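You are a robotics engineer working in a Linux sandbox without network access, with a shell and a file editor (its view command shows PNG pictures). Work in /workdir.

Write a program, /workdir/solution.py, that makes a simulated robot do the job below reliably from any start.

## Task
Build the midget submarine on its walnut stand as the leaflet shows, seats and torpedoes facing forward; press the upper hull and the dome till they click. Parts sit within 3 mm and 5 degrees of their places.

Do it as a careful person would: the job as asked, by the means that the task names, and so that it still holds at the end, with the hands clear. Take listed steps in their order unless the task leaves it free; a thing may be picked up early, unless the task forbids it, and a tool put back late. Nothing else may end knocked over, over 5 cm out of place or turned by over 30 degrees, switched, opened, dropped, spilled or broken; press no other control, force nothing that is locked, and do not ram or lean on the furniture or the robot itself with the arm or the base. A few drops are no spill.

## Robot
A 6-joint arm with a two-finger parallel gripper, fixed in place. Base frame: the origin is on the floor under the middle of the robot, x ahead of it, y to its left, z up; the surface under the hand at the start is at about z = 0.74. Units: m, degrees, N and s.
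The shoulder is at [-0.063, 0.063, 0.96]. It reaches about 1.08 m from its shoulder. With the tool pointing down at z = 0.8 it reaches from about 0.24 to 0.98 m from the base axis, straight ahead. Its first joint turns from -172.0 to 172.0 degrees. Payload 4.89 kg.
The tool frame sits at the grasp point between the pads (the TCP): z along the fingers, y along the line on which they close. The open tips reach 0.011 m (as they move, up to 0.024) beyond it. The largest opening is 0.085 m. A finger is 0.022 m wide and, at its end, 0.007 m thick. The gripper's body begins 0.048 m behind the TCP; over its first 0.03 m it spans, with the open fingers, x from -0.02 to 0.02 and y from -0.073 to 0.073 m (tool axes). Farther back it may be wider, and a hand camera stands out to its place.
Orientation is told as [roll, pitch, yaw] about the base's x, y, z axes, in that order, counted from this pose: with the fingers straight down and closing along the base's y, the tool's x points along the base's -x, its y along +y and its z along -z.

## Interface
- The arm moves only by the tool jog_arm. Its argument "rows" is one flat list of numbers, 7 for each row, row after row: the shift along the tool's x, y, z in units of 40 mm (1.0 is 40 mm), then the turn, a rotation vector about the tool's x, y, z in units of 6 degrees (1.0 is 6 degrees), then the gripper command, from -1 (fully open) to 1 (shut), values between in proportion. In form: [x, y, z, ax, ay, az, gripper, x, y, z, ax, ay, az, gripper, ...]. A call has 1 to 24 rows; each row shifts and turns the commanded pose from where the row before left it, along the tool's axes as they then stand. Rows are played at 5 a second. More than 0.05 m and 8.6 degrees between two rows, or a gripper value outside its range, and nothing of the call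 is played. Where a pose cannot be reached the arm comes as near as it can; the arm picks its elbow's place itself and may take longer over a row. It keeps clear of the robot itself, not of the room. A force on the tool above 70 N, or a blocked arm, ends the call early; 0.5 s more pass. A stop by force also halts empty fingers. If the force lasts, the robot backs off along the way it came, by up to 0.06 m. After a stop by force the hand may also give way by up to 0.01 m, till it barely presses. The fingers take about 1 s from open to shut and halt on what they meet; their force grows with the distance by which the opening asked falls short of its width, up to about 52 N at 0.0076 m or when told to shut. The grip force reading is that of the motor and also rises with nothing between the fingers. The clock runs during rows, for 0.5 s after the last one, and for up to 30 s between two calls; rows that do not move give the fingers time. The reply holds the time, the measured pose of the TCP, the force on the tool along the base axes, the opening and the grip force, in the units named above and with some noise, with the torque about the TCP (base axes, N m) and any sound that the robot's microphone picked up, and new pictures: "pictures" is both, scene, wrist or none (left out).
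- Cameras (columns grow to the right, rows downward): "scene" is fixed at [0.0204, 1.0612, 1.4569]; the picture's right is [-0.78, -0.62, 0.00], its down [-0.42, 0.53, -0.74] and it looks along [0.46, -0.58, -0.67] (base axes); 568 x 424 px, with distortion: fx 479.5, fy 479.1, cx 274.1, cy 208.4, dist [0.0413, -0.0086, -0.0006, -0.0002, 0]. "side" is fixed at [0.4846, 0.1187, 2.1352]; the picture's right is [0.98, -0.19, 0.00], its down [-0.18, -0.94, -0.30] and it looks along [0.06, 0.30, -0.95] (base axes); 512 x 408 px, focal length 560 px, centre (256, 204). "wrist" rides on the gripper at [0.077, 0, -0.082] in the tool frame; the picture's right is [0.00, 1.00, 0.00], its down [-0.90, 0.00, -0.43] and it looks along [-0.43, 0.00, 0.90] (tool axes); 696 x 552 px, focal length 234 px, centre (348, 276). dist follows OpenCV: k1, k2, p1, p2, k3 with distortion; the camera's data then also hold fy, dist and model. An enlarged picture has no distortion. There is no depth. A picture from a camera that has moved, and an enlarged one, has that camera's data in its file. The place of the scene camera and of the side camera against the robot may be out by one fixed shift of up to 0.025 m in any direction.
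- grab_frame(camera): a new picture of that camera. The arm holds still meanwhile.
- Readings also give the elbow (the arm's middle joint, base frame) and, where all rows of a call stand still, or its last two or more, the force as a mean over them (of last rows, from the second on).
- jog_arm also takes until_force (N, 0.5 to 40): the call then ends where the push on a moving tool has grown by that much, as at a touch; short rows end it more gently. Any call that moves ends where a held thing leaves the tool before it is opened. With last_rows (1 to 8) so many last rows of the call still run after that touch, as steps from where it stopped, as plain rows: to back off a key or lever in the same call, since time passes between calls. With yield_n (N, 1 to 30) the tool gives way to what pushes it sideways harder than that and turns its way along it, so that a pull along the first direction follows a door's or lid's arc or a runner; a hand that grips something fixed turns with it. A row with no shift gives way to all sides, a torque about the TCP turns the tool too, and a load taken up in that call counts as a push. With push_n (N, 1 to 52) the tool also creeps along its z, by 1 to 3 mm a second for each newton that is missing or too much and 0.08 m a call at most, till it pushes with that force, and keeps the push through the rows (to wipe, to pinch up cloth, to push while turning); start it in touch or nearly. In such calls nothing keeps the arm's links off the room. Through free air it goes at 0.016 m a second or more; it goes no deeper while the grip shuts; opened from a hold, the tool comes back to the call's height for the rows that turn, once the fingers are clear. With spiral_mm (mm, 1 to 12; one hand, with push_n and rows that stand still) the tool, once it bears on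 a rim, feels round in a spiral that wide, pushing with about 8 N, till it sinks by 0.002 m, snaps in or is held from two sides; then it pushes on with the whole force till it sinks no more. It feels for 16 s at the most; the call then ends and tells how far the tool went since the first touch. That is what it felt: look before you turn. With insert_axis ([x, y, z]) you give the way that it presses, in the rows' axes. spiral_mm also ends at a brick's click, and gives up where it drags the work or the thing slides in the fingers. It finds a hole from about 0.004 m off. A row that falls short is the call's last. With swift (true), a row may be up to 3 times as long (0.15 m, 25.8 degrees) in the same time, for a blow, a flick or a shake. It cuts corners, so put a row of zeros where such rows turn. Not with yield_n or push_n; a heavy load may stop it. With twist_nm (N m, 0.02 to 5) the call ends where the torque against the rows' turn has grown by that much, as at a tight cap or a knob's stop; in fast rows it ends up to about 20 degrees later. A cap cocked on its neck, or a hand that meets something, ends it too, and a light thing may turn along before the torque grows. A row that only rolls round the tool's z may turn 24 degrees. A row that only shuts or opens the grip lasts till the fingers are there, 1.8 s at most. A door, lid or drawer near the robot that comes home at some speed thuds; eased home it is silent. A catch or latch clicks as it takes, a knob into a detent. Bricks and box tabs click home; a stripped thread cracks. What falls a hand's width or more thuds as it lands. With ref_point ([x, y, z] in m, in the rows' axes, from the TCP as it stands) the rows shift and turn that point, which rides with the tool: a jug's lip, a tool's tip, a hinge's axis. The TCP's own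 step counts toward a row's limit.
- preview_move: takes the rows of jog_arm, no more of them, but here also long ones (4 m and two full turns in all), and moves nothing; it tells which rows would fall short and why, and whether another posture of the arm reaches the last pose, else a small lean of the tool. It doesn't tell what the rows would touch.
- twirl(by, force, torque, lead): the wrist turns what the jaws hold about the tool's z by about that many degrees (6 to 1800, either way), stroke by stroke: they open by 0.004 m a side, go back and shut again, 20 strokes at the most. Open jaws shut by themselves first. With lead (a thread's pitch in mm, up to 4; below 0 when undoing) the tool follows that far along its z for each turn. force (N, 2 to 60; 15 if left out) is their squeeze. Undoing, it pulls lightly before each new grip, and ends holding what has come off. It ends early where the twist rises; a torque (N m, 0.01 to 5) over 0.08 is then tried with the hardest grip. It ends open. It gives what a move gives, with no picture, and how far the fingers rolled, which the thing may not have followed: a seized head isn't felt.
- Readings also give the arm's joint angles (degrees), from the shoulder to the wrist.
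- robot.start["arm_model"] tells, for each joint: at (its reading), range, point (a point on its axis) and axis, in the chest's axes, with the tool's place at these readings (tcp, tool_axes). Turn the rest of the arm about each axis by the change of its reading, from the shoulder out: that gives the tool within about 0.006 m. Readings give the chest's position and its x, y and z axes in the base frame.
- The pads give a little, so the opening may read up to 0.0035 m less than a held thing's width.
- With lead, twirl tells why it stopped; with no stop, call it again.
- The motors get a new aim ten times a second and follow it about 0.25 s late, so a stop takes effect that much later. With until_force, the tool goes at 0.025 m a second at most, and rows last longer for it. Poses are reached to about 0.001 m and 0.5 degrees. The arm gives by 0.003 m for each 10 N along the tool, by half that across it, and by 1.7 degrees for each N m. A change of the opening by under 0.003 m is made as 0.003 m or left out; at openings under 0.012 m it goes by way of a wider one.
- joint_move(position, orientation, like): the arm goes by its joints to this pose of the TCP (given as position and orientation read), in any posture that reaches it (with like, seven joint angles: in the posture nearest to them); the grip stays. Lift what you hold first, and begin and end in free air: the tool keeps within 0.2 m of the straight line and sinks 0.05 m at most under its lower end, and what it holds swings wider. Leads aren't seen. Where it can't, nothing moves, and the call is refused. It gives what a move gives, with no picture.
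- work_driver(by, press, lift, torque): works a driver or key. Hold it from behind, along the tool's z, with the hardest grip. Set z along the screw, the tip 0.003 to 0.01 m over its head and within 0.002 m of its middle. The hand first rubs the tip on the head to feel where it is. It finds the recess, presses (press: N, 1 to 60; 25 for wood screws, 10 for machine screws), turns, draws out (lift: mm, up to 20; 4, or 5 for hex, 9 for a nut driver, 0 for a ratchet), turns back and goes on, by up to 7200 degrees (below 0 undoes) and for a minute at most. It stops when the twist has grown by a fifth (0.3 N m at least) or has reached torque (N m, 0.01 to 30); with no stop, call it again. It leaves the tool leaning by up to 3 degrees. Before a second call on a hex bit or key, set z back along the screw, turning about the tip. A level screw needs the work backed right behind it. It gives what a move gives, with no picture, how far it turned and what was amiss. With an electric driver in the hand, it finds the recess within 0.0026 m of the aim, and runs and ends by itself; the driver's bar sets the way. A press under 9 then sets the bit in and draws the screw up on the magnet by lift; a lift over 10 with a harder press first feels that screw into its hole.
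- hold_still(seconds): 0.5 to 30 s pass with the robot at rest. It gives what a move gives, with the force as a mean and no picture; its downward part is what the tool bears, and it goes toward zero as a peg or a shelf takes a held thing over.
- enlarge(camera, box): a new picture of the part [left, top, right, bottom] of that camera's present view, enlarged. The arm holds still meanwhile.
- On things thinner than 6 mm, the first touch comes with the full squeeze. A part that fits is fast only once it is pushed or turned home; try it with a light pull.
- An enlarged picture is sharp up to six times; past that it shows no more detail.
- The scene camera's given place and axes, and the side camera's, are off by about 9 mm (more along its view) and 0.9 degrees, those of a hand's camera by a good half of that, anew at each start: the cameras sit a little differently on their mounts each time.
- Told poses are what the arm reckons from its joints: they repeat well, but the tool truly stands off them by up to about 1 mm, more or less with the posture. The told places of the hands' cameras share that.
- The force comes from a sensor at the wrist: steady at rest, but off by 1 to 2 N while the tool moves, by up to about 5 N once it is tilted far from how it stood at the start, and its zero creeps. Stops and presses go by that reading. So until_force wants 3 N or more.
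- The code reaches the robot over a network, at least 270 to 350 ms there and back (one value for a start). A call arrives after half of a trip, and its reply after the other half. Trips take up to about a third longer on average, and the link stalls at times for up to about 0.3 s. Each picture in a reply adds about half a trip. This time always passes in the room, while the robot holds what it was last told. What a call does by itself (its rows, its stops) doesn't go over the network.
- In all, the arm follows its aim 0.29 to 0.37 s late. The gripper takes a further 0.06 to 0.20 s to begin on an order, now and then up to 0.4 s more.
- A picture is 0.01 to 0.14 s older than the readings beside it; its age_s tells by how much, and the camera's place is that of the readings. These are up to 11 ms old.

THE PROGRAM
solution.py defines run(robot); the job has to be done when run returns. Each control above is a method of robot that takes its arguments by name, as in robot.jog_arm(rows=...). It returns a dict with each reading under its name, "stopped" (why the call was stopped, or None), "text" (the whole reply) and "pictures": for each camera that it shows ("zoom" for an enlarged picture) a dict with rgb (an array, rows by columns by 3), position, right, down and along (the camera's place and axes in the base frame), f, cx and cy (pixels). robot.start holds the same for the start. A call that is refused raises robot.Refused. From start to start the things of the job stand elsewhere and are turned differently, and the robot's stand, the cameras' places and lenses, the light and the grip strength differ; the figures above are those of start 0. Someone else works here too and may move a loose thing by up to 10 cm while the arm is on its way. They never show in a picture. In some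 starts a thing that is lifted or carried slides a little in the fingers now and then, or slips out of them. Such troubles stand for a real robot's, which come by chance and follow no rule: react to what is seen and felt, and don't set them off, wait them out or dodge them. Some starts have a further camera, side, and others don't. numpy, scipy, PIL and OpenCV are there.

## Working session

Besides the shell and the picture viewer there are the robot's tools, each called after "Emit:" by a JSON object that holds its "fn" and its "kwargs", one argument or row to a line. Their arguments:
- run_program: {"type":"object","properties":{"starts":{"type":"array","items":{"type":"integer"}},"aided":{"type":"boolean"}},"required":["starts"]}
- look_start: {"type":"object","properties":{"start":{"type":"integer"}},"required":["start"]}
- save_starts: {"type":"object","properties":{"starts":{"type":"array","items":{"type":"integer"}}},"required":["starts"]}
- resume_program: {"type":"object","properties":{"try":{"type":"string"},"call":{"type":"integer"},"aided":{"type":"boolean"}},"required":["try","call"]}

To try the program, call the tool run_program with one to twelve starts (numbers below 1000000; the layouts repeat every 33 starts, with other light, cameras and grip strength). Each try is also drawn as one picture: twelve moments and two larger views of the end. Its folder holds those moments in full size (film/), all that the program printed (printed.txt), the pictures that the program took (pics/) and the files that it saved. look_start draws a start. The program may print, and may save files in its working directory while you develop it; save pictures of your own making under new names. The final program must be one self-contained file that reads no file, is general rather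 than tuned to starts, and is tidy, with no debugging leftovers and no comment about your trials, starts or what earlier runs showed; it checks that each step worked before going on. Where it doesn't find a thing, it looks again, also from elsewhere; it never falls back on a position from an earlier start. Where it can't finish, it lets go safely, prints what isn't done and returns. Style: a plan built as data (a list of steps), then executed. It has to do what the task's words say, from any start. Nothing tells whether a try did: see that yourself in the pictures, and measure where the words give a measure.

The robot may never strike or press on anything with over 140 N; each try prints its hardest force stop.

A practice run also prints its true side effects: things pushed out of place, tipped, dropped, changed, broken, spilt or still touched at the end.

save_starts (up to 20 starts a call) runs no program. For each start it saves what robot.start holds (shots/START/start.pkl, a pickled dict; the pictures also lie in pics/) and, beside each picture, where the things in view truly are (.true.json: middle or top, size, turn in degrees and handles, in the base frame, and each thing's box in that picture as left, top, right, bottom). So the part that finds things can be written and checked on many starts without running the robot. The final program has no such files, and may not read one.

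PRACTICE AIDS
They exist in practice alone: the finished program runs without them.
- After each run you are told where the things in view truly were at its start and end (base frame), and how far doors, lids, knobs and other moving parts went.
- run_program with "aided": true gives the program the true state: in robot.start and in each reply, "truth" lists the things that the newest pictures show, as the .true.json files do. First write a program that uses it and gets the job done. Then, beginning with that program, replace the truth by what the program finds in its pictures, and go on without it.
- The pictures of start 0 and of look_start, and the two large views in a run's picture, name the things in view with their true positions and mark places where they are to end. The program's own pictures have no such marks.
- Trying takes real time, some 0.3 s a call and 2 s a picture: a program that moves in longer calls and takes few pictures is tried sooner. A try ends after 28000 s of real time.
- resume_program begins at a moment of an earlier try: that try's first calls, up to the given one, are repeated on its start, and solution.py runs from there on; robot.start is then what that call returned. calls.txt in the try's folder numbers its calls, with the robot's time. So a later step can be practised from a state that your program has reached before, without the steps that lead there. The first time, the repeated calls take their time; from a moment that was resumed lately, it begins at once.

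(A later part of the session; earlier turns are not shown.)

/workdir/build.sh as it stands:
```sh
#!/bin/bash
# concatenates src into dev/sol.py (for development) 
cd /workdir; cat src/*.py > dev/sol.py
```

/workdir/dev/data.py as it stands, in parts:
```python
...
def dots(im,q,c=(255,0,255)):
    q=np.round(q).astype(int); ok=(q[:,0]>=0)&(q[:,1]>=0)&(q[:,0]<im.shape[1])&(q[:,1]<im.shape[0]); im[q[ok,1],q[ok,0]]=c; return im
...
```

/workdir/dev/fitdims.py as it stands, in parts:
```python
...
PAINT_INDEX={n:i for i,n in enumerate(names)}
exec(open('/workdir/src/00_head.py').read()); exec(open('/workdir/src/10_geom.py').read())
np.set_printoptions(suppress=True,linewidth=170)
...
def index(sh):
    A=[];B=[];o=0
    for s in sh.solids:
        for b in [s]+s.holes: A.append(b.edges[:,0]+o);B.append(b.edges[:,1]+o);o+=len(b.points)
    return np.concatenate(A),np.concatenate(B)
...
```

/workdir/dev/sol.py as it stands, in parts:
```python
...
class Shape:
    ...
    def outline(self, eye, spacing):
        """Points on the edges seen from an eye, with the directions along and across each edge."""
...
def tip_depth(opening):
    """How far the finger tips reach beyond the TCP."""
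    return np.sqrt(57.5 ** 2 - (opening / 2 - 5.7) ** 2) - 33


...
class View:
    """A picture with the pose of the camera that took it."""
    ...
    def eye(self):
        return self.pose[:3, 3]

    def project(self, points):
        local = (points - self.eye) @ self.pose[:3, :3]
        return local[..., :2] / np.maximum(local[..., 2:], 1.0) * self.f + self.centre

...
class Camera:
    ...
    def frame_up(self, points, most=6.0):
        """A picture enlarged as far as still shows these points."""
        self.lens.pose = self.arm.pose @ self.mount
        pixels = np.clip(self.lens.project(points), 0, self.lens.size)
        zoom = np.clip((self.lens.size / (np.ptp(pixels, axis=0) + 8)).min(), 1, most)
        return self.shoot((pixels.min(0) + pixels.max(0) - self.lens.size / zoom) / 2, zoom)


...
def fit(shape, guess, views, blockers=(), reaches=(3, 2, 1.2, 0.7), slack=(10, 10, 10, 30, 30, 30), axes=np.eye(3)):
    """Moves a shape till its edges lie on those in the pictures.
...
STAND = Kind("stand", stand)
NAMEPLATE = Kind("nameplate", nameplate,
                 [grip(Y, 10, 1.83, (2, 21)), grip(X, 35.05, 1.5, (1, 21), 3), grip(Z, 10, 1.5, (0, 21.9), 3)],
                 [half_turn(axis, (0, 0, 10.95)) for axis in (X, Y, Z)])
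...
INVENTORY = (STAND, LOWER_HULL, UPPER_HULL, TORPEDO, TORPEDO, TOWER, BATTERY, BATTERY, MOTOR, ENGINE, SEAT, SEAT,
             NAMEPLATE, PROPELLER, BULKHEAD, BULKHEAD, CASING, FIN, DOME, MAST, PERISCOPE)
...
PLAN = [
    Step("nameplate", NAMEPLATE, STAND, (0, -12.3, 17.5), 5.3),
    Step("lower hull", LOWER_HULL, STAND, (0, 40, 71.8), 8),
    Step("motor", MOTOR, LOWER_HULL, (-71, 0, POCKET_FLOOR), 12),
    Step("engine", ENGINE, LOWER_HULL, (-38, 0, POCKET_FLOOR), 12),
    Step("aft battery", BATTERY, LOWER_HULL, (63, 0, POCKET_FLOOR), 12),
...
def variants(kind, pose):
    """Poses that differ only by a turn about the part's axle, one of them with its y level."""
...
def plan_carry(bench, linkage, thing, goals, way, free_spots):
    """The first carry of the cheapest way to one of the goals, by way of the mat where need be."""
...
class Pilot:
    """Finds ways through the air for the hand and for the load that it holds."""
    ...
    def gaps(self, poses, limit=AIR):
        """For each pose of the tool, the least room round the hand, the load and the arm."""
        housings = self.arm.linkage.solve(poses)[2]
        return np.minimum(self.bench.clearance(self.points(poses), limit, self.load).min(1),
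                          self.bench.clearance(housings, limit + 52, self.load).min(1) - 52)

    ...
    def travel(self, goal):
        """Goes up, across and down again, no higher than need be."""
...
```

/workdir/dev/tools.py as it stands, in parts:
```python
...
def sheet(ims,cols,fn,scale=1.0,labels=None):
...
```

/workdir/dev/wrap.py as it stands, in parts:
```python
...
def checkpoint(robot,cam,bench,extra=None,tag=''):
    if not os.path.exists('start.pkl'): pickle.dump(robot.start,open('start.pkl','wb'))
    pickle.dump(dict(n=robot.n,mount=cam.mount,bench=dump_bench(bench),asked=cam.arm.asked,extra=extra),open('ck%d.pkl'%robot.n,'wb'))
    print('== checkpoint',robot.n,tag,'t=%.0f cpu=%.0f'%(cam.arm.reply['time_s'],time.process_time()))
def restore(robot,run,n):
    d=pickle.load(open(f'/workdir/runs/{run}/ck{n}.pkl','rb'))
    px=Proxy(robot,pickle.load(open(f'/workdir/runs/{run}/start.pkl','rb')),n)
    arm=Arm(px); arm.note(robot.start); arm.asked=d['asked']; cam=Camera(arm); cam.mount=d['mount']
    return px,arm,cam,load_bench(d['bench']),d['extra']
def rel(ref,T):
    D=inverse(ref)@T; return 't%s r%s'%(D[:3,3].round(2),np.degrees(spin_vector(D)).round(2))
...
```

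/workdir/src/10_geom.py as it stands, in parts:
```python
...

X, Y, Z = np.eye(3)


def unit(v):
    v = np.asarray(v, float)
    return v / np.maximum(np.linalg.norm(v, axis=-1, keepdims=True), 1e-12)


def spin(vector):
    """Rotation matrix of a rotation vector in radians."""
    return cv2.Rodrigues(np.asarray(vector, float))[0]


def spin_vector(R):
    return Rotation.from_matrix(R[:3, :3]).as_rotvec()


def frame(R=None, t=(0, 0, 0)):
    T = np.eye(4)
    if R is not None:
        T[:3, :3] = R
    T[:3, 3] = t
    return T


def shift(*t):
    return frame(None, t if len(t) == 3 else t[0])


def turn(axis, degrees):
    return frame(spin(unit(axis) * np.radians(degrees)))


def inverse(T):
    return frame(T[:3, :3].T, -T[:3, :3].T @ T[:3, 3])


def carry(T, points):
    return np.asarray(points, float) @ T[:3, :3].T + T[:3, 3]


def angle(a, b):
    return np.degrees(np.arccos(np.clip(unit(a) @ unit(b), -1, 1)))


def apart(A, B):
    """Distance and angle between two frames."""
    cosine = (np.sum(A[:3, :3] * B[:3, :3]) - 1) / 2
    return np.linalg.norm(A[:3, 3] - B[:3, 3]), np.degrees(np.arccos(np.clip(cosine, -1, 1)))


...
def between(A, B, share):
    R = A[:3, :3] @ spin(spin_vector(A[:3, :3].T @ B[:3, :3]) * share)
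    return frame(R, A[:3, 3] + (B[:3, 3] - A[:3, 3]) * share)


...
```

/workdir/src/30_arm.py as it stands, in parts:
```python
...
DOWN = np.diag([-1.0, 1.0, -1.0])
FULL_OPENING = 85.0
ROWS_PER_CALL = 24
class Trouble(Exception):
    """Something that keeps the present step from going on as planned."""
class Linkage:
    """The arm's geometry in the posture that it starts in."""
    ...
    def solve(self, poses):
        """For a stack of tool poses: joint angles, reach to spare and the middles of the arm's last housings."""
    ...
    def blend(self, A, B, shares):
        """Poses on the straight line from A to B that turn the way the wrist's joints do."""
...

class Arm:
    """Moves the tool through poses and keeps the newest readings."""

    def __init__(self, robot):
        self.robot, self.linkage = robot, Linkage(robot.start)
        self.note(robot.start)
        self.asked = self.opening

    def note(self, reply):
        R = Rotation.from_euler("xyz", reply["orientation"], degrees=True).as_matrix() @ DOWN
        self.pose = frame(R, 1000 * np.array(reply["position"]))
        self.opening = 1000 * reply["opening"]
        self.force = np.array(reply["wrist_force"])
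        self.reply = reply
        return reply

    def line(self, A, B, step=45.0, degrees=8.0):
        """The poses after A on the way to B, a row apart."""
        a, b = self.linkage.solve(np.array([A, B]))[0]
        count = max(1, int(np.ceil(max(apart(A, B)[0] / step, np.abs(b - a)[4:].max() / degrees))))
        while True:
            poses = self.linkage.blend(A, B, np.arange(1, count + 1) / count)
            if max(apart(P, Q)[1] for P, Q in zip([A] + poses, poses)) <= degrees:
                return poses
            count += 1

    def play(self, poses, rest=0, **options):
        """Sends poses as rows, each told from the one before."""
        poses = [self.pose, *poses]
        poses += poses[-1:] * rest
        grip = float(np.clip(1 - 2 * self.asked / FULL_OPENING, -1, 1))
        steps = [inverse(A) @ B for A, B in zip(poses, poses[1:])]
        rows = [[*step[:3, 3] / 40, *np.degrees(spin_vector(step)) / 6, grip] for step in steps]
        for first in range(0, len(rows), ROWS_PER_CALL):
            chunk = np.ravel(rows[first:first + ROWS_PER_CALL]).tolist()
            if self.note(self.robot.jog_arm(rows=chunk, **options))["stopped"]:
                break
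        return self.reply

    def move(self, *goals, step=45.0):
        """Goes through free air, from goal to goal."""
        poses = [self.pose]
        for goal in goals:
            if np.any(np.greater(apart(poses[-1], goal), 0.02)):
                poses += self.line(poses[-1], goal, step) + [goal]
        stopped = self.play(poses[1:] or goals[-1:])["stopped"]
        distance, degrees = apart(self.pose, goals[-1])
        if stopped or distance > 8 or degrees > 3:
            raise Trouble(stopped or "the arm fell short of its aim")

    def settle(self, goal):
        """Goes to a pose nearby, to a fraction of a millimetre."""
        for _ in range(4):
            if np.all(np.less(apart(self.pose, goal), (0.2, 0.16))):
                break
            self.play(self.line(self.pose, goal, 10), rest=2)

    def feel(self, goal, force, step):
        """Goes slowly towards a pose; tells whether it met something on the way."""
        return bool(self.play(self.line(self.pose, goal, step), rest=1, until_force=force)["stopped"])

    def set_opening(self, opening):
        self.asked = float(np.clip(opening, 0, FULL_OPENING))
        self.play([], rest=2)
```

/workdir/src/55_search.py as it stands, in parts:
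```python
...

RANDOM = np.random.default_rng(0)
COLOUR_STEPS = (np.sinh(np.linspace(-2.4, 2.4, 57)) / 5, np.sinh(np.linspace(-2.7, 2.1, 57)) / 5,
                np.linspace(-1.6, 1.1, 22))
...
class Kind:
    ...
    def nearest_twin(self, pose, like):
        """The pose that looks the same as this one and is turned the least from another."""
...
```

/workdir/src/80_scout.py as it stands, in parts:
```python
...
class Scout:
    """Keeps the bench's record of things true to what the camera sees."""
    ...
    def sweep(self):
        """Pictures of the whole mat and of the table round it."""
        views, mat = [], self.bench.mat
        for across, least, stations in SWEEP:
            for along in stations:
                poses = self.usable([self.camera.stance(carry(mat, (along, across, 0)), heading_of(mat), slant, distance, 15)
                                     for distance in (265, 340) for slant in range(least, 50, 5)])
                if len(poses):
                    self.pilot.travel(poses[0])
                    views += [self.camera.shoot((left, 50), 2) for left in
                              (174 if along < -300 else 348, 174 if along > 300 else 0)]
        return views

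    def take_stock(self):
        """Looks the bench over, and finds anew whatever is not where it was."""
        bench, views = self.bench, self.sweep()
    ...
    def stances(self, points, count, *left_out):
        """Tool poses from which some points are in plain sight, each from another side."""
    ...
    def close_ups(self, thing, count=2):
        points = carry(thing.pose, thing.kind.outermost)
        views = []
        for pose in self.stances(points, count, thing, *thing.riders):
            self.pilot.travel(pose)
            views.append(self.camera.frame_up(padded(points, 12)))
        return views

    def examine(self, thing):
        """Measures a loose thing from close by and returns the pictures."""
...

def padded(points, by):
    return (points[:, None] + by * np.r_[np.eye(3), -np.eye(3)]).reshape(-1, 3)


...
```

```bash
cd /workdir
python3 - <<'E'
p='src/30_arm.py'; s=open(p).read()
old=s[s.index('class Arm:'):]
new='''class Arm:
    """Moves the tool through poses and keeps the newest readings.

    Rows shift the commanded pose, which the tool reaches only to about a millimetre; the aim is the
    running estimate of that pose.
    """

    def __init__(self, robot):
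        self.robot, self.linkage = robot, Linkage(robot.start)
        self.note(robot.start)
        self.asked, self.aim, self.steady = self.opening, self.pose, 0

    def note(self, reply):
        R = Rotation.from_euler("xyz", reply["orientation"], degrees=True).as_matrix() @ DOWN
        self.pose = frame(R, 1000 * np.array(reply["position"]))
        self.opening = 1000 * reply["opening"]
        self.force = np.array(reply["wrist_force"])
        self.reply = reply
        return reply

    def line(self, A, B, step=45.0, degrees=7.6):
        """The poses after A on the way to B, a row apart."""
        a, b = self.linkage.solve(np.array([A, B]))[0]
        count = max(1, int(np.ceil(max(apart(A, B)[0] / step, np.abs(b - a)[4:].max() / degrees))))
        while True:
            poses = self.linkage.blend(A, B, np.arange(1, count + 1) / count)
            if max(apart(P, Q)[1] for P, Q in zip([A] + poses, poses)) <= degrees:
                return poses
            count += 1

    def play(self, poses, rest=0, **options):
        """Sends poses as rows, each told from the one before; returns why it was stopped, if it was."""
        poses = [self.aim, *poses]
        poses += poses[-1:] * rest
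        grip = float(np.clip(1 - 2 * self.asked / FULL_OPENING, -1, 1))
        steps = [inverse(A) @ B for A, B in zip(poses, poses[1:])]
        rows = [[*step[:3, 3] / 40, *np.degrees(spin_vector(step)) / 6, grip] for step in steps]
        for first in range(0, len(rows), ROWS_PER_CALL):
            chunk = np.ravel(rows[first:first + ROWS_PER_CALL]).tolist()
            if stopped := self.note(self.robot.jog_arm(rows=chunk, **options))["stopped"]:
                break
        if stopped or np.any(np.greater(apart(poses[-1], self.pose), (2, 1))):
            self.aim, self.steady = self.pose, 0
        else:
            self.steady = 0 if apart(poses[0], poses[-1])[0] > 60 else min(self.steady + 1, 4)
            self.aim = between(poses[-1], self.pose, 1 / (self.steady + 1))
        return stopped

    def move(self, *goals, step=45.0):
        """Goes through free air, from goal to goal."""
        poses = [self.aim]
        for goal in goals:
            if np.any(np.greater(apart(poses[-1], goal), 0.02)):
                poses += self.line(poses[-1], goal, step) + [goal]
        stopped = self.play(poses[1:] or goals[-1:])
        if stopped or np.any(np.greater(apart(self.pose, goals[-1]), (8, 3))):
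            raise Trouble(stopped or "the arm fell short of its aim")

    def settle(self, goal, way, points, tolerance):
        """Comes at a pose anew till some points of the tool's frame are that close to their lines along the way."""
        for attempt in range(10):
            errors = np.cross(carry(self.pose, points) - carry(goal, points), way)
            if np.linalg.norm(errors, axis=1).max() < tolerance * (1 + attempt / 8):
                break
            aside = shift(3.5 * unit(np.cross(way, RANDOM.normal(size=3))) - 4 * way)
            askew = turn(RANDOM.normal(size=3), 1.2 * (np.ptp(points, axis=0).max() > 80))
            if stopped := self.play([*self.line(self.aim, aside @ goal @ askew, 12), goal], rest=2):
                raise Trouble(stopped)

    def feel(self, goal, force, step):
        """Goes slowly towards a pose; tells whether it met something on the way."""
        return bool(self.play(self.line(self.aim, goal, step), rest=1, until_force=force))

    def set_opening(self, opening):
        self.asked = float(np.clip(opening, 0, FULL_OPENING))
        self.play([], rest=2)
'''
s=s.replace(old,new); open(p,'w').write(s)
p='src/55_search.py'; s=open(p).read(); s=s.replace("RANDOM = np.random.default_rng(0)\n",""); open(p,'w').write(s)
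p='src/10_geom.py'; s=open(p).read(); s=s.replace("X, Y, Z = np.eye(3)\n","X, Y, Z = np.eye(3)\nRANDOM = np.random.default_rng(0)\n"); open(p,'w').write(s)
p='dev/wrap.py'; s=open(p).read(); s=s.replace("arm.note(robot.start);","arm.note(robot.start); arm.aim=arm.pose;"); open(p,'w').write(s)
p='src/80_scout.py'; s=open(p).read()
s=s.replace('''def padded(''','''    def survey_seat(self, carrier, place):
        """Measures a carrier round the place where a part is to go and returns the pictures."""
        spot = padded(carry(carrier.pose, [place]), 22)
        views = []
        for pose in self.stances(spot + 5 * Z, 2, carrier):
            self.pilot.travel(pose)
            views += [self.camera.frame_up(padded(spot, 20)),
                      self.camera.frame_up(padded(carry(carrier.pose, carrier.kind.outermost), 10))]
        found = fit(carrier.kind.shape, carrier.pose, views, self.bench.blockers(carrier))
        if found.support < 0.4:
            raise Trouble(f"the {carrier.kind.name} is not where it was")
        carrier.move(found.pose)
        return views

    def sight(self, thing, points, views):
        """Takes one more picture of a thing and places it as it lies from where the hand now is."""
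        if self.pilot.load:
            self.pilot.load.move(self.arm.pose @ inverse(self.pilot.hold))
        shape, blockers, view = thing.kind.shape, self.bench.blockers(thing), self.camera.frame_up(points)
        found = fit(shape, thing.pose, [*views, view], blockers)
        found = fit(shape, shift(-found.drift) @ found.pose, [view], blockers, (1.5, 0.8), (0.1, 0.1, 0.1, 0.02, 0.02, 0.02))
        if found.support < 0.35:
            raise Trouble(f"the {thing.kind.name} is not where it was")
        thing.move(shift(-found.drift) @ found.pose)

    def sight_load(self):
        """Measures how the load sits between the fingers."""
        load, tool = self.pilot.load, self.arm.pose
        pose = tool @ inverse(self.pilot.hold)
        view = self.camera.frame_up(padded(carry(pose, load.kind.outermost), 8))
        found = fit(load.kind.shape, pose, [view], (), (2.5, 1.5, 1, 0.6), (0.5, 0.1, 0.04, 0.1, 0.3, 0.1), tool[:3, :3])
        load.move(shift(-found.drift) @ found.pose)
        self.pilot.hold = inverse(load.pose) @ tool
        return found


def padded(''').replace('''        return views


    def survey_seat''','''        return views

    def survey_seat''')
s=s.replace('''        points = carry(thing.pose, thing.kind.outermost)
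        views = []
''','''        points = carry(thing.pose, thing.kind.outermost)
        views, self.arm.asked = [], FULL_OPENING
''')
open(p,'w').write(s)
E
cat > src/85_hands.py <<'E'


# ---------------------------------------------------------------- taking and placing

HOVER = 32.0
SQUEEZE = 8.0


class Fitter:
    """Takes parts and puts them in their places."""

    def __init__(self, scout):
        self.scout, self.pilot, self.bench, self.arm = scout, scout.pilot, scout.bench, scout.arm

    def take(self, thing, plan, views):
        arm, pilot, back = self.arm, self.pilot, shift(0, 0, -HOVER)
        thing.pose, arm.asked = plan.source, plan.opening
        pilot.travel(thing.pose @ plan.hold @ back)
        self.scout.sight(thing, padded(carry(thing.pose, thing.kind.outermost), 10), views)
        tool = thing.kind.nearest_twin(thing.pose, plan.source) @ plan.hold
        arm.settle(tool @ back, tool[:3, 2], np.zeros((1, 3)), min(0.9, (plan.opening - plan.width) / 6))
        if arm.feel(tool, 5, 5):
            raise Trouble("the fingers met something on their way")
        arm.set_opening(plan.width - SQUEEZE)
        if not -4.5 < arm.opening - plan.width < 1.5:
            raise Trouble("the fingers did not close on it")
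        off = inverse(tool) @ arm.pose
        pilot.load, pilot.hold = thing, plan.hold @ shift(off[0, 3], 0, off[2, 3]) @ frame(spin(spin_vector(off) * Y))
        arm.move(shift(0, 0, 28) @ arm.aim, step=7)

    def stand_off(self, tool, way, least):
        """How far back along the way the hand and its load are clear of everything."""
        distances = least + np.arange(0, 60, 3.0)
        clear = self.pilot.gaps(np.array([shift(-way * d) @ tool for d in distances]), 8) >= 7.5
        return distances[clear.argmax()]

    def line_up(self, step, carrier, local, views):
        """Brings the load before its place; returns the tool's pose with the load home, and the way there."""
        arm, pilot = self.arm, self.pilot
        way = carrier.pose[:3, :3] @ step.way
        back = shift(-way * self.stand_off(carrier.pose @ local @ pilot.hold, way, step.depth + 7))
        pilot.travel(back @ carrier.pose @ local @ pilot.hold)
        self.scout.sight_load()
        seat = carry(carrier.pose @ local, pilot.load.kind.outermost)
        self.scout.sight(carrier, padded(seat, 25), views)
        tool = carrier.pose @ local @ pilot.hold
        corners = pilot.load.kind.outermost
        leading = corners[corners @ step.way > (corners @ step.way).max() - step.depth - 0.5]
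        arm.settle(back @ tool, way, carry(inverse(pilot.hold), 0.6 * leading + 0.4 * leading.mean(0)), 0.35 + np.ptp(leading, axis=0).max() / 1200)
        return tool, way

    def let_go(self, opening):
        arm, pilot = self.arm, self.pilot
        pilot.load.move(arm.pose @ inverse(pilot.hold))
        arm.set_opening(opening)
        pilot.load = None
        arm.move(arm.aim @ shift(0, 0, -HOVER), step=8)
E
cat >> dev/wrap.py <<'E'
_fit=sol.fit
FITLOG=[False]
def logged(cls,name):
    f=getattr(cls,name)
    def g(self,*a,**k):
        def fit2(shape,guess,views,*b,**c):
            r=_fit(shape,guess,views,*b,**c); print('    %s #%s: %s sup %.2f len %d drift %s'%(name,views[-1].n,rel(guess,r.pose),r.support,r.length,r.drift))
            with open('fits.pkl','ab') as fh: pickle.dump(dict(name=name,kind=next(k.name for k in INVENTORY if k.shape is shape),guess=guess,pose=r.pose,drift=r.drift,views=[v.n for v in views]),fh)
            return r
        old=sol.fit; sol.fit=fit2
        try: return f(self,*a,**k)
        finally: sol.fit=old
    setattr(cls,name,g)
for n in ('sight','sight_load','survey_seat'): logged(Scout,n)
E
cat > solution.py <<'E'
import sys; sys.path.insert(0,'/workdir/dev')
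from wrap import *
def run(robot):
    robot,arm,cam,bench,_=restore(robot,'009_start9',129); pilot=Pilot(arm,bench); scout=Scout(cam,pilot); F=Fitter(scout)
    for step in PLAN[:4]:
        thing=next(t for t in bench.things if t.kind is step.kind and not t.mounted); car=next(t for t in bench.things if t.kind is step.carrier)
        cv=scout.survey_seat(car,step.place); views=scout.examine(thing)
        goal=car.pose@shift(step.place); goals=[g for tw in (step.kind.twins if step.kind is not NAMEPLATE else [np.eye(4)]) for g in variants(step.kind,goal@tw)]
        plan=plan_carry(bench,arm.linkage,thing,goals,car.pose[:3,:3]@step.way,lambda:[])
        print(step.label,'cost %.1f w %.1f open %d/%d tilt %d'%(plan.cost,plan.width,plan.opening,plan.release,angle((plan.goal@plan.hold)[:3,2],-Z)),'tip',carry(plan.hold,(0,0,tip_depth(plan.width))))
        local=inverse(car.pose)@plan.goal
        F.take(thing,plan,views); print('  op',arm.opening,arm.reply['finger_force'])
        scout.sight_load()
        tool,way=F.line_up(step,car,local,cv); print('  lined',rel(tool@inverse(pilot.hold),arm.pose@inverse(pilot.hold)))
        robot.verbose=True
        arm.feel(shift(-way*(step.depth+2))@tool,5,5)
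        arm.feel(shift(way*4)@tool,8,1.2); print('  in',rel(tool@inverse(pilot.hold),arm.pose@inverse(pilot.hold)))
        robot.verbose=False
        scout.sight_load()
        F.let_go(plan.release); thing.mounted=True; car.riders.append(thing)
        views=scout.close_ups(thing); r=fit(thing.kind.shape,thing.pose,views,bench.blockers(thing)); thing.move(r.pose)
        r2=fit(car.kind.shape,car.pose,views,bench.blockers(car)); print('  verify %.2f %.2f'%(r.support,r2.support),rel(r2.pose@local,r.pose),'carrier',rel(car.pose,r2.pose))
        checkpoint(robot,cam,bench,tag=step.label)
E
./build.sh; python3 -c "import sys; sys.path.insert(0,'dev'); import wrap"
```

```text
(no output)
```

Emit:
{"fn": "resume_program", "kwargs": {
  "try": "009_start9",
  "call": 129
}}

```text
start 9: the program crashed; ended at 386 s after 68 calls; force stops 0; side effects: none; picture: runs/014_start9/film.png
truly, at the start (base frame, m): lower hull middle [0.376, 0.564, 0.77], turned -45.0 degrees; blue electric motor middle [0.4, 0.676, 0.764], turned -134.0 degrees; green diesel engine middle [0.479, 0.726, 0.764], turned 146.0 degrees; cream bulkhead middle [0.518, 0.793, 0.766], turned -45.0 degrees; crew seat middle [0.5, 0.678, 0.764], turned 112.0 degrees; red battery bank middle [0.449, 0.62, 0.762], turned 144.0 degrees; cream bulkhead middle [0.468, 0.843, 0.766], turned -45.0 degrees; crew seat middle [0.458, 0.783, 0.764], turned -176.0 degrees; red battery bank middle [0.371, 0.795, 0.762], turned 43.0 degrees; conning tower middle [0.827, 0.239, 0.769], turned -141.0 degrees; silver periscope middle [0.85, 0.355, 0.785], turned -45.0 degrees; black air mast middle [0.791, 0.436, 0.772], turned 35.0 degrees; bow casing middle [0.696, 0.346, 0.756],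 turned -47.0 degrees; tail fin middle [0.752, 0.293, 0.767], turned 44.0 degrees; ring propeller middle [0.613, 0.421, 0.764], turned 41.0 degrees; red-nosed torpedo middle [0.619, 0.692, 0.765], turned -45.0 degrees
truly, at the end (base frame, m): lower hull middle [0.613, 0.54, 0.809], turned -45.0 degrees; blue electric motor middle [0.4, 0.676, 0.764], turned -134.0 degrees; green diesel engine middle [0.479, 0.726, 0.764], turned 146.0 degrees; cream bulkhead middle [0.518, 0.793, 0.766], turned -45.0 degrees; crew seat middle [0.5, 0.678, 0.764], turned 112.0 degrees; red battery bank middle [0.449, 0.62, 0.762], turned 144.0 degrees; cream bulkhead middle [0.468, 0.843, 0.766], turned -45.0 degrees; crew seat middle [0.458, 0.783, 0.764], turned -176.0 degrees; red battery bank middle [0.371, 0.795, 0.762], turned 43.0 degrees; conning tower middle [0.827, 0.239, 0.769], turned -141.0 degrees; silver periscope middle [0.85, 0.355, 0.785], turned -45.0 degrees; black air mast middle [0.791, 0.436, 0.772], turned 35.0 degrees; bow casing middle [0.696, 0.346, 0.756], turned -47.0 degrees; tail fin middle [0.752, 0.293, 0.767], turned 44.0 degrees; ring propeller middle [0.613, 0.421, 0.764], turned 41.0 degrees; red-nosed torpedo middle [0.619, 0.692, 0.765], turned -45.0 degrees
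6 -0.06 -0.02]
  verify 0.84 0.50 t[ 0.48 -1.2   3.79] r[-7.2  -0.37  0.05] carrier t[ 0.01  2.07 -4.22] r[ 5.83 -0.97 -0.07]
== checkpoint 160 nameplate t=320 cpu=4
    survey_seat #166: t[-0.29 -0.24 -1.57] r[0.84 0.09 0.05] sup 0.77 len 1229 drift [ 0.14 -0.61 -0.15]
lower hull cost 0.0 w 48.0 open 58/54 tilt 0 tip [ 12.   0. -13.]
    sight #172: t[-0.27 -0.01  0.24] r[-0.03  0.01  0.  ] sup 0.69 len 2415 drift [ 0.17 -0.19 -0.11]
    sight #172: t[-0.02 -0.    0.02] r[-0.  0. -0.] sup 0.68 len 2233 drift [ 0.06 -0.06 -0.1 ]
  op 47.7 43.0
    sight_load #176: t[ 0.22  0.12 -0.01] r[-0.03  0.11  0.13] sup 0.65 len 1942 drift [-0.3  -0.26 -0.14]
    sight_load #178: t[ 0.01  0.02 -0.01] r[-0.01  0.07  0.05] sup 0.64 len 1935 drift [-0.03 -0.03 -0.06]
    sight #179: t[-0.52  0.04  1.04] r[-0.04 -0.39 -0.02] sup 0.57 len 457 drift [-0.12  0.02  0.06]
    sight #179: t[ 0.03  0.01 -0.01] r[ 0. -0.  0.] sup 0.41 len 451 drift [-0.1   0.05  0.05]
  lined t[-0.24 -0.43 17.82] r[ 0.02 -0.19  0.09]
   #183 jog_arm t=362.5 {'until_force': 5} 3 [626.6 527.8 841.3] [-0.1, -0.8, -45.1] F [-0.1, 0.6, -1.3] M [-0.11, 0.02, 0.01] op 0.0477 42.9 | None []
   #184 jog_arm t=364.8 {'until_force': 8} 13 [626.9 527.8 838.6] [-0.2, 0.0, -44.9] F [-0.2, 0.5, -0.4] M [-0.06, 0.06, 0.0] op 0.0477 42.6 | stopped in row 7: the force on the tool changed by as much as was asked; the commanded pose now lies on the row's line, as far along as the tool got []
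  in t[-0.28  0.11  7.28] r[-0.08  0.61  0.3 ]
    sight_load #185: t[ 0.01  0.01 -0.02] r[-0.01  0.18 -0.  ] sup 0.63 len 1949 drift [-0.   -0.01 -0.07]
  verify 0.21 0.62 t[-1.44 -2.68 10.79] r[1.62 0.1  0.3 ] carrier t[ 0.87  1.14 -1.31] r[-0.06  0.66  0.11]
== checkpoint 191 lower hull t=376 cpu=7
    survey_seat #197: t[2.1  0.54 0.26] r[-2.29  0.73  0.43] sup 0.18 len 1418 drift [ 0.   -0.05  0.06]
Traceback (most recent call last):
  File "solution.py", line 7, in run
    cv=scout.survey_seat(car,step.place); views=scout.examine(thing)
  File "/workdir/dev/wrap.py", line 59, in g
    try: return f(self,*a,**k)
                ~^^^^^^^^^^^^^
  File "/workdir/dev/sol.py", line 1702, in survey_seat
    raise Trouble(f"the {carrier.kind.name} is not where it was")
sol.Trouble: the lower hull is not where it was
```

```bash
cd /workdir; head -16 runs/014_start9/printed.txt | cut -c1-260; cat >> dev/data.py <<'E'
KINDS={k.name:k for k in INVENTORY}
def unpickle_all(fn):
    out=[]
    with open(fn,'rb') as f:
        while True:
            try: out.append(pickle.load(f))
            except EOFError: return out
class Shots:
    def __init__(s,run):
        s.dir=glob.glob(f'/workdir/runs/{run}*')[0]; s.meta={d['n']:d for d in unpickle_all(s.dir+'/shots.pkl')}
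        s.files={int(f.split('/')[-1].split('_')[0]):f for f in glob.glob(s.dir+'/pics/*_zoom.png')}
        s.off=0 if min(s.meta) in s.files and max(s.meta) in s.files else min(s.meta)-min(s.files)
    def __getitem__(s,n):
        d=s.meta[n]; p=dict(rgb=cv2.imread(s.files[n-s.off])[...,::-1].copy(),f=d['f'],cx=d['centre'][0]+.5,cy=d['centre'][1]+.5,right=X,down=Y,along=Z,position=X)
        v=View(p,d['cast']); v.pose,v.tool,v.opening,v.n=d['tool']@d['mount'],d['tool'],d['opening'],n; return v
    @property
    def fits(s): return unpickle_all(s.dir+'/fits.pkl')
def over(v,shapes,gamma=.7,spacing=None):
    im=(255*(v.rgb/255.)**gamma).astype('u1')
    for (sh,T),col in zip(shapes,[(255,0,255),(255,255,0),(0,255,255)]*9):
        P=carry(T,sh.outline(carry(inverse(T),v.eye),spacing or 4*np.linalg.norm(carry(T,sh.middle)-v.eye)/v.f).points); q=v.project(P)
        for d in ((0,0),(1,0),(0,1),(1,1)): dots(im,q+d,col)
    return im
def rel(ref,T):
    D=inverse(ref)@T; return 't%s r%s'%(D[:3,3].round(2),np.degrees(spin_vector(D)).round(2))
E
python3 - <<'E'
import sys; sys.path.insert(0,'/workdir/dev')
from data import *
S=Shots('014'); print(sorted(S.meta),sorted(S.files)[:3])
ims=[];lab=[]
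for f in S.fits:
    n=f['views'][-1]
    if n in lab or f['name']=='survey_seat': continue
    ims.append(over(S[n],[(KINDS[f['kind']].shape,shift(-f['drift'])@f['pose'])])); lab.append(n)
print(lab)
sheet(ims[1:5]+[over(S[n],[]) for n in (158,160)],3,'/tmp/a.png',.7,lab[1:5]+[158,160])
E
```

```text
    survey_seat #135: t[-0.13  0.37  1.07] r[-0.39 -0.13 -0.11] sup 0.48 len 1030 drift [-0.46  0.06  0.08]
nameplate cost 0.0 w 3.7 open 14/10 tilt 0 tip [ 0.   -0.    8.09]
    sight #141: t[-0.15  0.06  0.06] r[-0.06 -0.01 -0.07] sup 0.63 len 196 drift [-0.01 -0.14  0.  ]
    sight #141: t[-0.02  0.    0.  ] r[-0. -0. -0.] sup 0.86 len 145 drift [ 0.04 -0.06 -0.  ]
  op 4.0 40.0
    sight_load #145: t[-0.1   0.09  0.  ] r[-0.01  0.02 -0.02] sup 0.52 len 114 drift [-0.25 -0.27 -0.02]
    sight_load #147: t[0.01 0.05 0.  ] r[-0.01  0.03  0.01] sup 0.61 len 98 drift [-0.15 -0.14 -0.03]
    sight #148: t[ 0.09 -0.82  0.86] r[-0.5   0.18  0.11] sup 0.46 len 858 drift [ 0.01 -0.01  0.04]
    sight #148: t[ 0.01 -0.01 -0.01] r[ 0. -0.  0.] sup 0.43 len 304 drift [0.01 0.05 0.05]
  lined t[-0.03  0.01 15.7 ] r[0.05 0.11 0.05]
   #151 jog_arm t=302.9 {'until_force': 5} 3 [583.2 498.5 808.3] [-0.9, 0.1, -45.0] F [-0.4, 0.1, -1.1] M [-0.04, -0.04, -0.01] op 0.004 39.9 | None []
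   #152 jog_arm t=305.9 {'until_force': 8} 11 [583.4 498.5 802.6] [-1.1, -0.1, -45.0] F [0.1, 1.1, 0.2] M [-0.15, 0.04, 0.0] op 0.004 39.9 | stopped in row 11: the force on the tool changed by as much as was asked; the commanded pose now lies on the row's line
  in t[0.22 0.28 1.01] r[-0.15 -0.09  0.04]
    sight_load #153: t[0.02 0.02 0.  ] r[-0.    0.02 -0.02] sup 0.47 len 110 drift [-0.06 -0.06 -0.02]
  verify 0.84 0.50 t[ 0.48 -1.2   3.79] r[-7.2  -0.37  0.05] carrier t[ 0.01  2.07 -4.22] r[ 5.83 -0.97 -0.07]
== checkpoint 160 nameplate t=320 cpu=4
[131, 132, 134, 135, 137, 139, 141, 145, 147, 148, 153, 157, 160, 162, 163, 165, 166, 168, 170, 172, 176, 178, 179, 185, 189, 191, 193, 194, 196, 197] [155, 157, 158]Traceback (most recent call last):
  File "<stdin>", line 8, in <module>
  File "/workdir/dev/data.py", line 60, in __getitem__
    d=s.meta[n]; p=dict(rgb=cv2.imread(s.files[n-s.off])[...,::-1].copy(),f=d['f'],cx=d['centre'][0]+.5,cy=d['centre'][1]+.5,right=X,down=Y,along=Z,position=X)
                                       ~~~~~~~^^^^^^^^^
KeyError: 165
```

View /tmp/a.png

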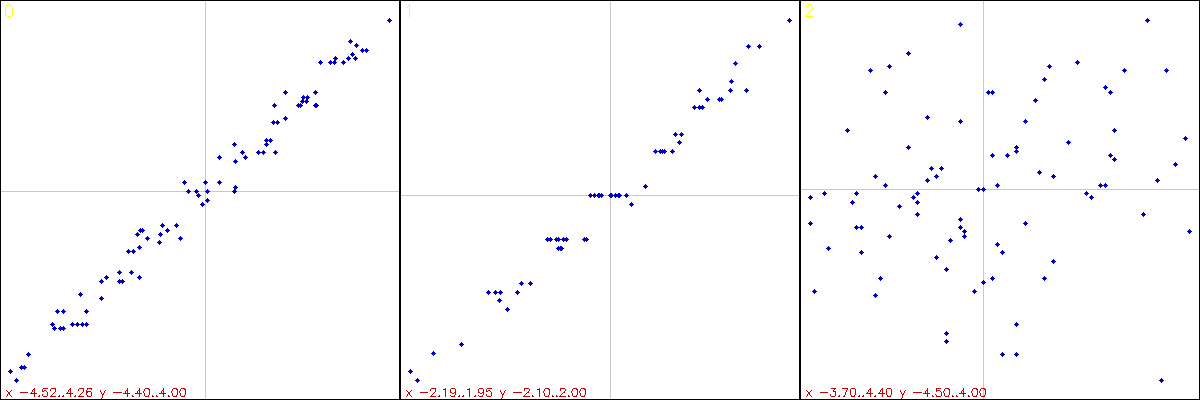

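```bash
cd /workdir; ls runs/014_start9/pics | grep png | tr '\n' ' '; echo; sed -n '128,140p' runs/014_start9/calls.txt; ls runs/009_start9/pics | grep png | tr '\n' ' '
```

```text
155_zoom.png 157_zoom.png 158_zoom.png 160_zoom.png 161_zoom.png 163_zoom.png 166_zoom.png 168_zoom.png 172_zoom.png 175_zoom.png 176_zoom.png 181_zoom.png 186_zoom.png 189_zoom.png 191_zoom.png 192_zoom.png 194_zoom.png 195_zoom.png 198_zoom.png 200_zoom.png 202_zoom.png 207_zoom.png 209_zoom.png 210_zoom.png 216_zoom.png 221_zoom.png 223_zoom.png 225_zoom.png 226_zoom.png 228_zoom.png 229_zoom.png 
128 262.9 s jog_arm
129 263.2 s enlarge
130 266.2 s jog_arm
131 266.6 s enlarge
132 267.0 s enlarge
133 271.8 s jog_arm
134 272.1 s enlarge
135 272.6 s enlarge
136 275.4 s jog_arm
137 275.7 s enlarge
138 280.4 s jog_arm
139 280.8 s enlarge
140 286.3 s jog_arm
000_scene.png 000_side.png 000_wrist.png 002_zoom.png 003_zoom.png 006_zoom.png 007_zoom.png 009_zoom.png 010_zoom.png 013_zoom.png 014_zoom.png 016_zoom.png 017_zoom.png 020_zoom.png 021_zoom.png 023_zoom.png 024_zoom.png 027_zoom.png 028_zoom.png 030_zoom.png 031_zoom.png 034_zoom.png 035_zoom.png 037_zoom.png 038_zoom.png 041_zoom.png 042_zoom.png 044_zoom.png 045_zoom.png 048_zoom.png 049_zoom.png 051_zoom.png 052_zoom.png 055_zoom.png 058_zoom.png 060_zoom.png 063_zoom.png 065_zoom.png 068_zoom.png 070_zoom.png 073_zoom.png 075_zoom.png 078_zoom.png 080_zoom.png 083_zoom.png 085_zoom.png 088_zoom.png 090_zoom.png 093_zoom.png 095_zoom.png 097_zoom.png 100_zoom.png 102_zoom.png 104_zoom.png 107_zoom.png 109_zoom.png 111_zoom.png 114_zoom.png 116_zoom.png 118_zoom.png 121_zoom.png 123_zoom.png 125_zoom.png 128_zoom.png 130_zoom.png 132_zoom.png 135_zoom.png 137_zoom.png 139_zoom.png 141_zoom.png 144_zoom.png 146_zoom.png 148_zoom.png 150_zoom.png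 153_zoom.png 
```

```bash
cd /workdir; python3 - <<'E'
p='dev/data.py'; s=open(p).read()
s=s.replace("        s.off=0 if min(s.meta) in s.files and max(s.meta) in s.files else min(s.meta)-min(s.files)\n","        s.files=dict(zip(sorted(s.meta),[s.files[k] for k in sorted(s.files)][-len(s.meta):])); s.off=0\n")
open(p,'w').write(s)
E
python3 - <<'E'
import sys; sys.path.insert(0,'/workdir/dev')
from data import *
S=Shots('014')
ims=[];lab=[]
for f in S.fits:
    n=f['views'][-1]
    if n in lab or f['name']=='survey_seat': continue
    ims.append(over(S[n],[(KINDS[f['kind']].shape,shift(-f['drift'])@f['pose'])])); lab.append(n)
print(lab)
sheet([ims[lab.index(n)] for n in (145,148,179)]+[over(S[n],[]) for n in (160,189,193)],3,'/tmp/a.png',.7,[145,148,179,160,189,193])
E
```

```text
[141, 145, 147, 148, 153, 172, 176, 178, 179, 185]
```

View /tmp/a.png

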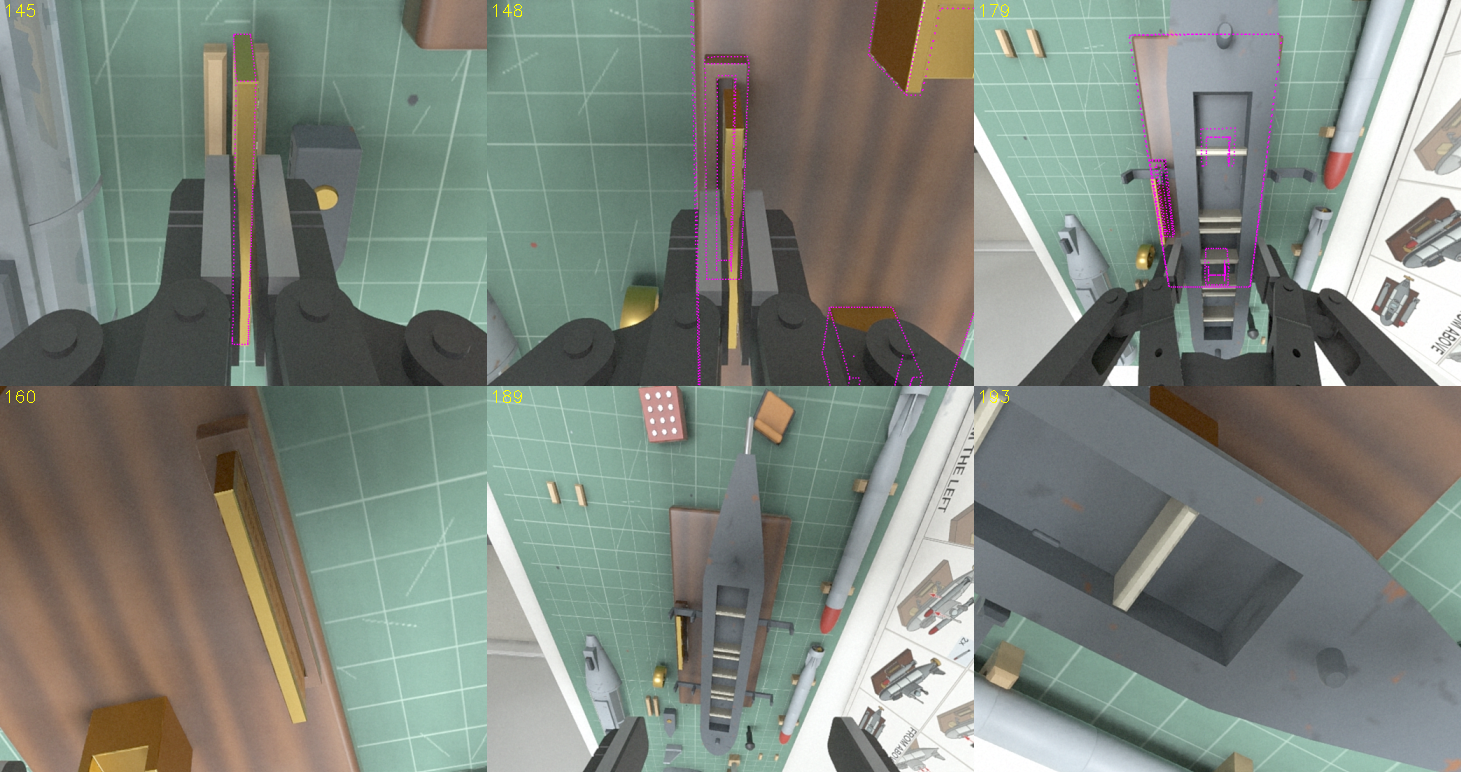

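```bash
cd /workdir; python3 - <<'E'
import sys; sys.path.insert(0,'/workdir/dev')
from data import *
S=Shots('014'); ck=pickle.load(open('runs/009_start9/ck129.pkl','rb')); mat=ck['bench']['mat']
for f in S.fits:
    if f['kind']=='stand': print(f['name'],rel(mat,f['pose']))
S9=Shots('009')
T=mat@shift(0,0,-.5)
sheet([over(v,[(STAND.shape,T)],spacing=3) for v in (S[162],S[165],S[131],S9[47])],2,'/tmp/a.png',1)
E
```

```text
survey_seat t[0.08 1.53 0.48] r[-0.47 -0.18 -0.09]
sight t[0.17 0.72 1.35] r[-0.97  0.    0.02]
sight t[0.16 0.71 1.29] r[-0.97 -0.    0.02]
survey_seat t[-0.1   0.4  -0.33] r[-0.13  0.09  0.07]
sight t[-0.62  0.43  0.72] r[-0.16 -0.31  0.05]
sight t[-0.49  0.52  0.65] r[-0.16 -0.31  0.05]
```

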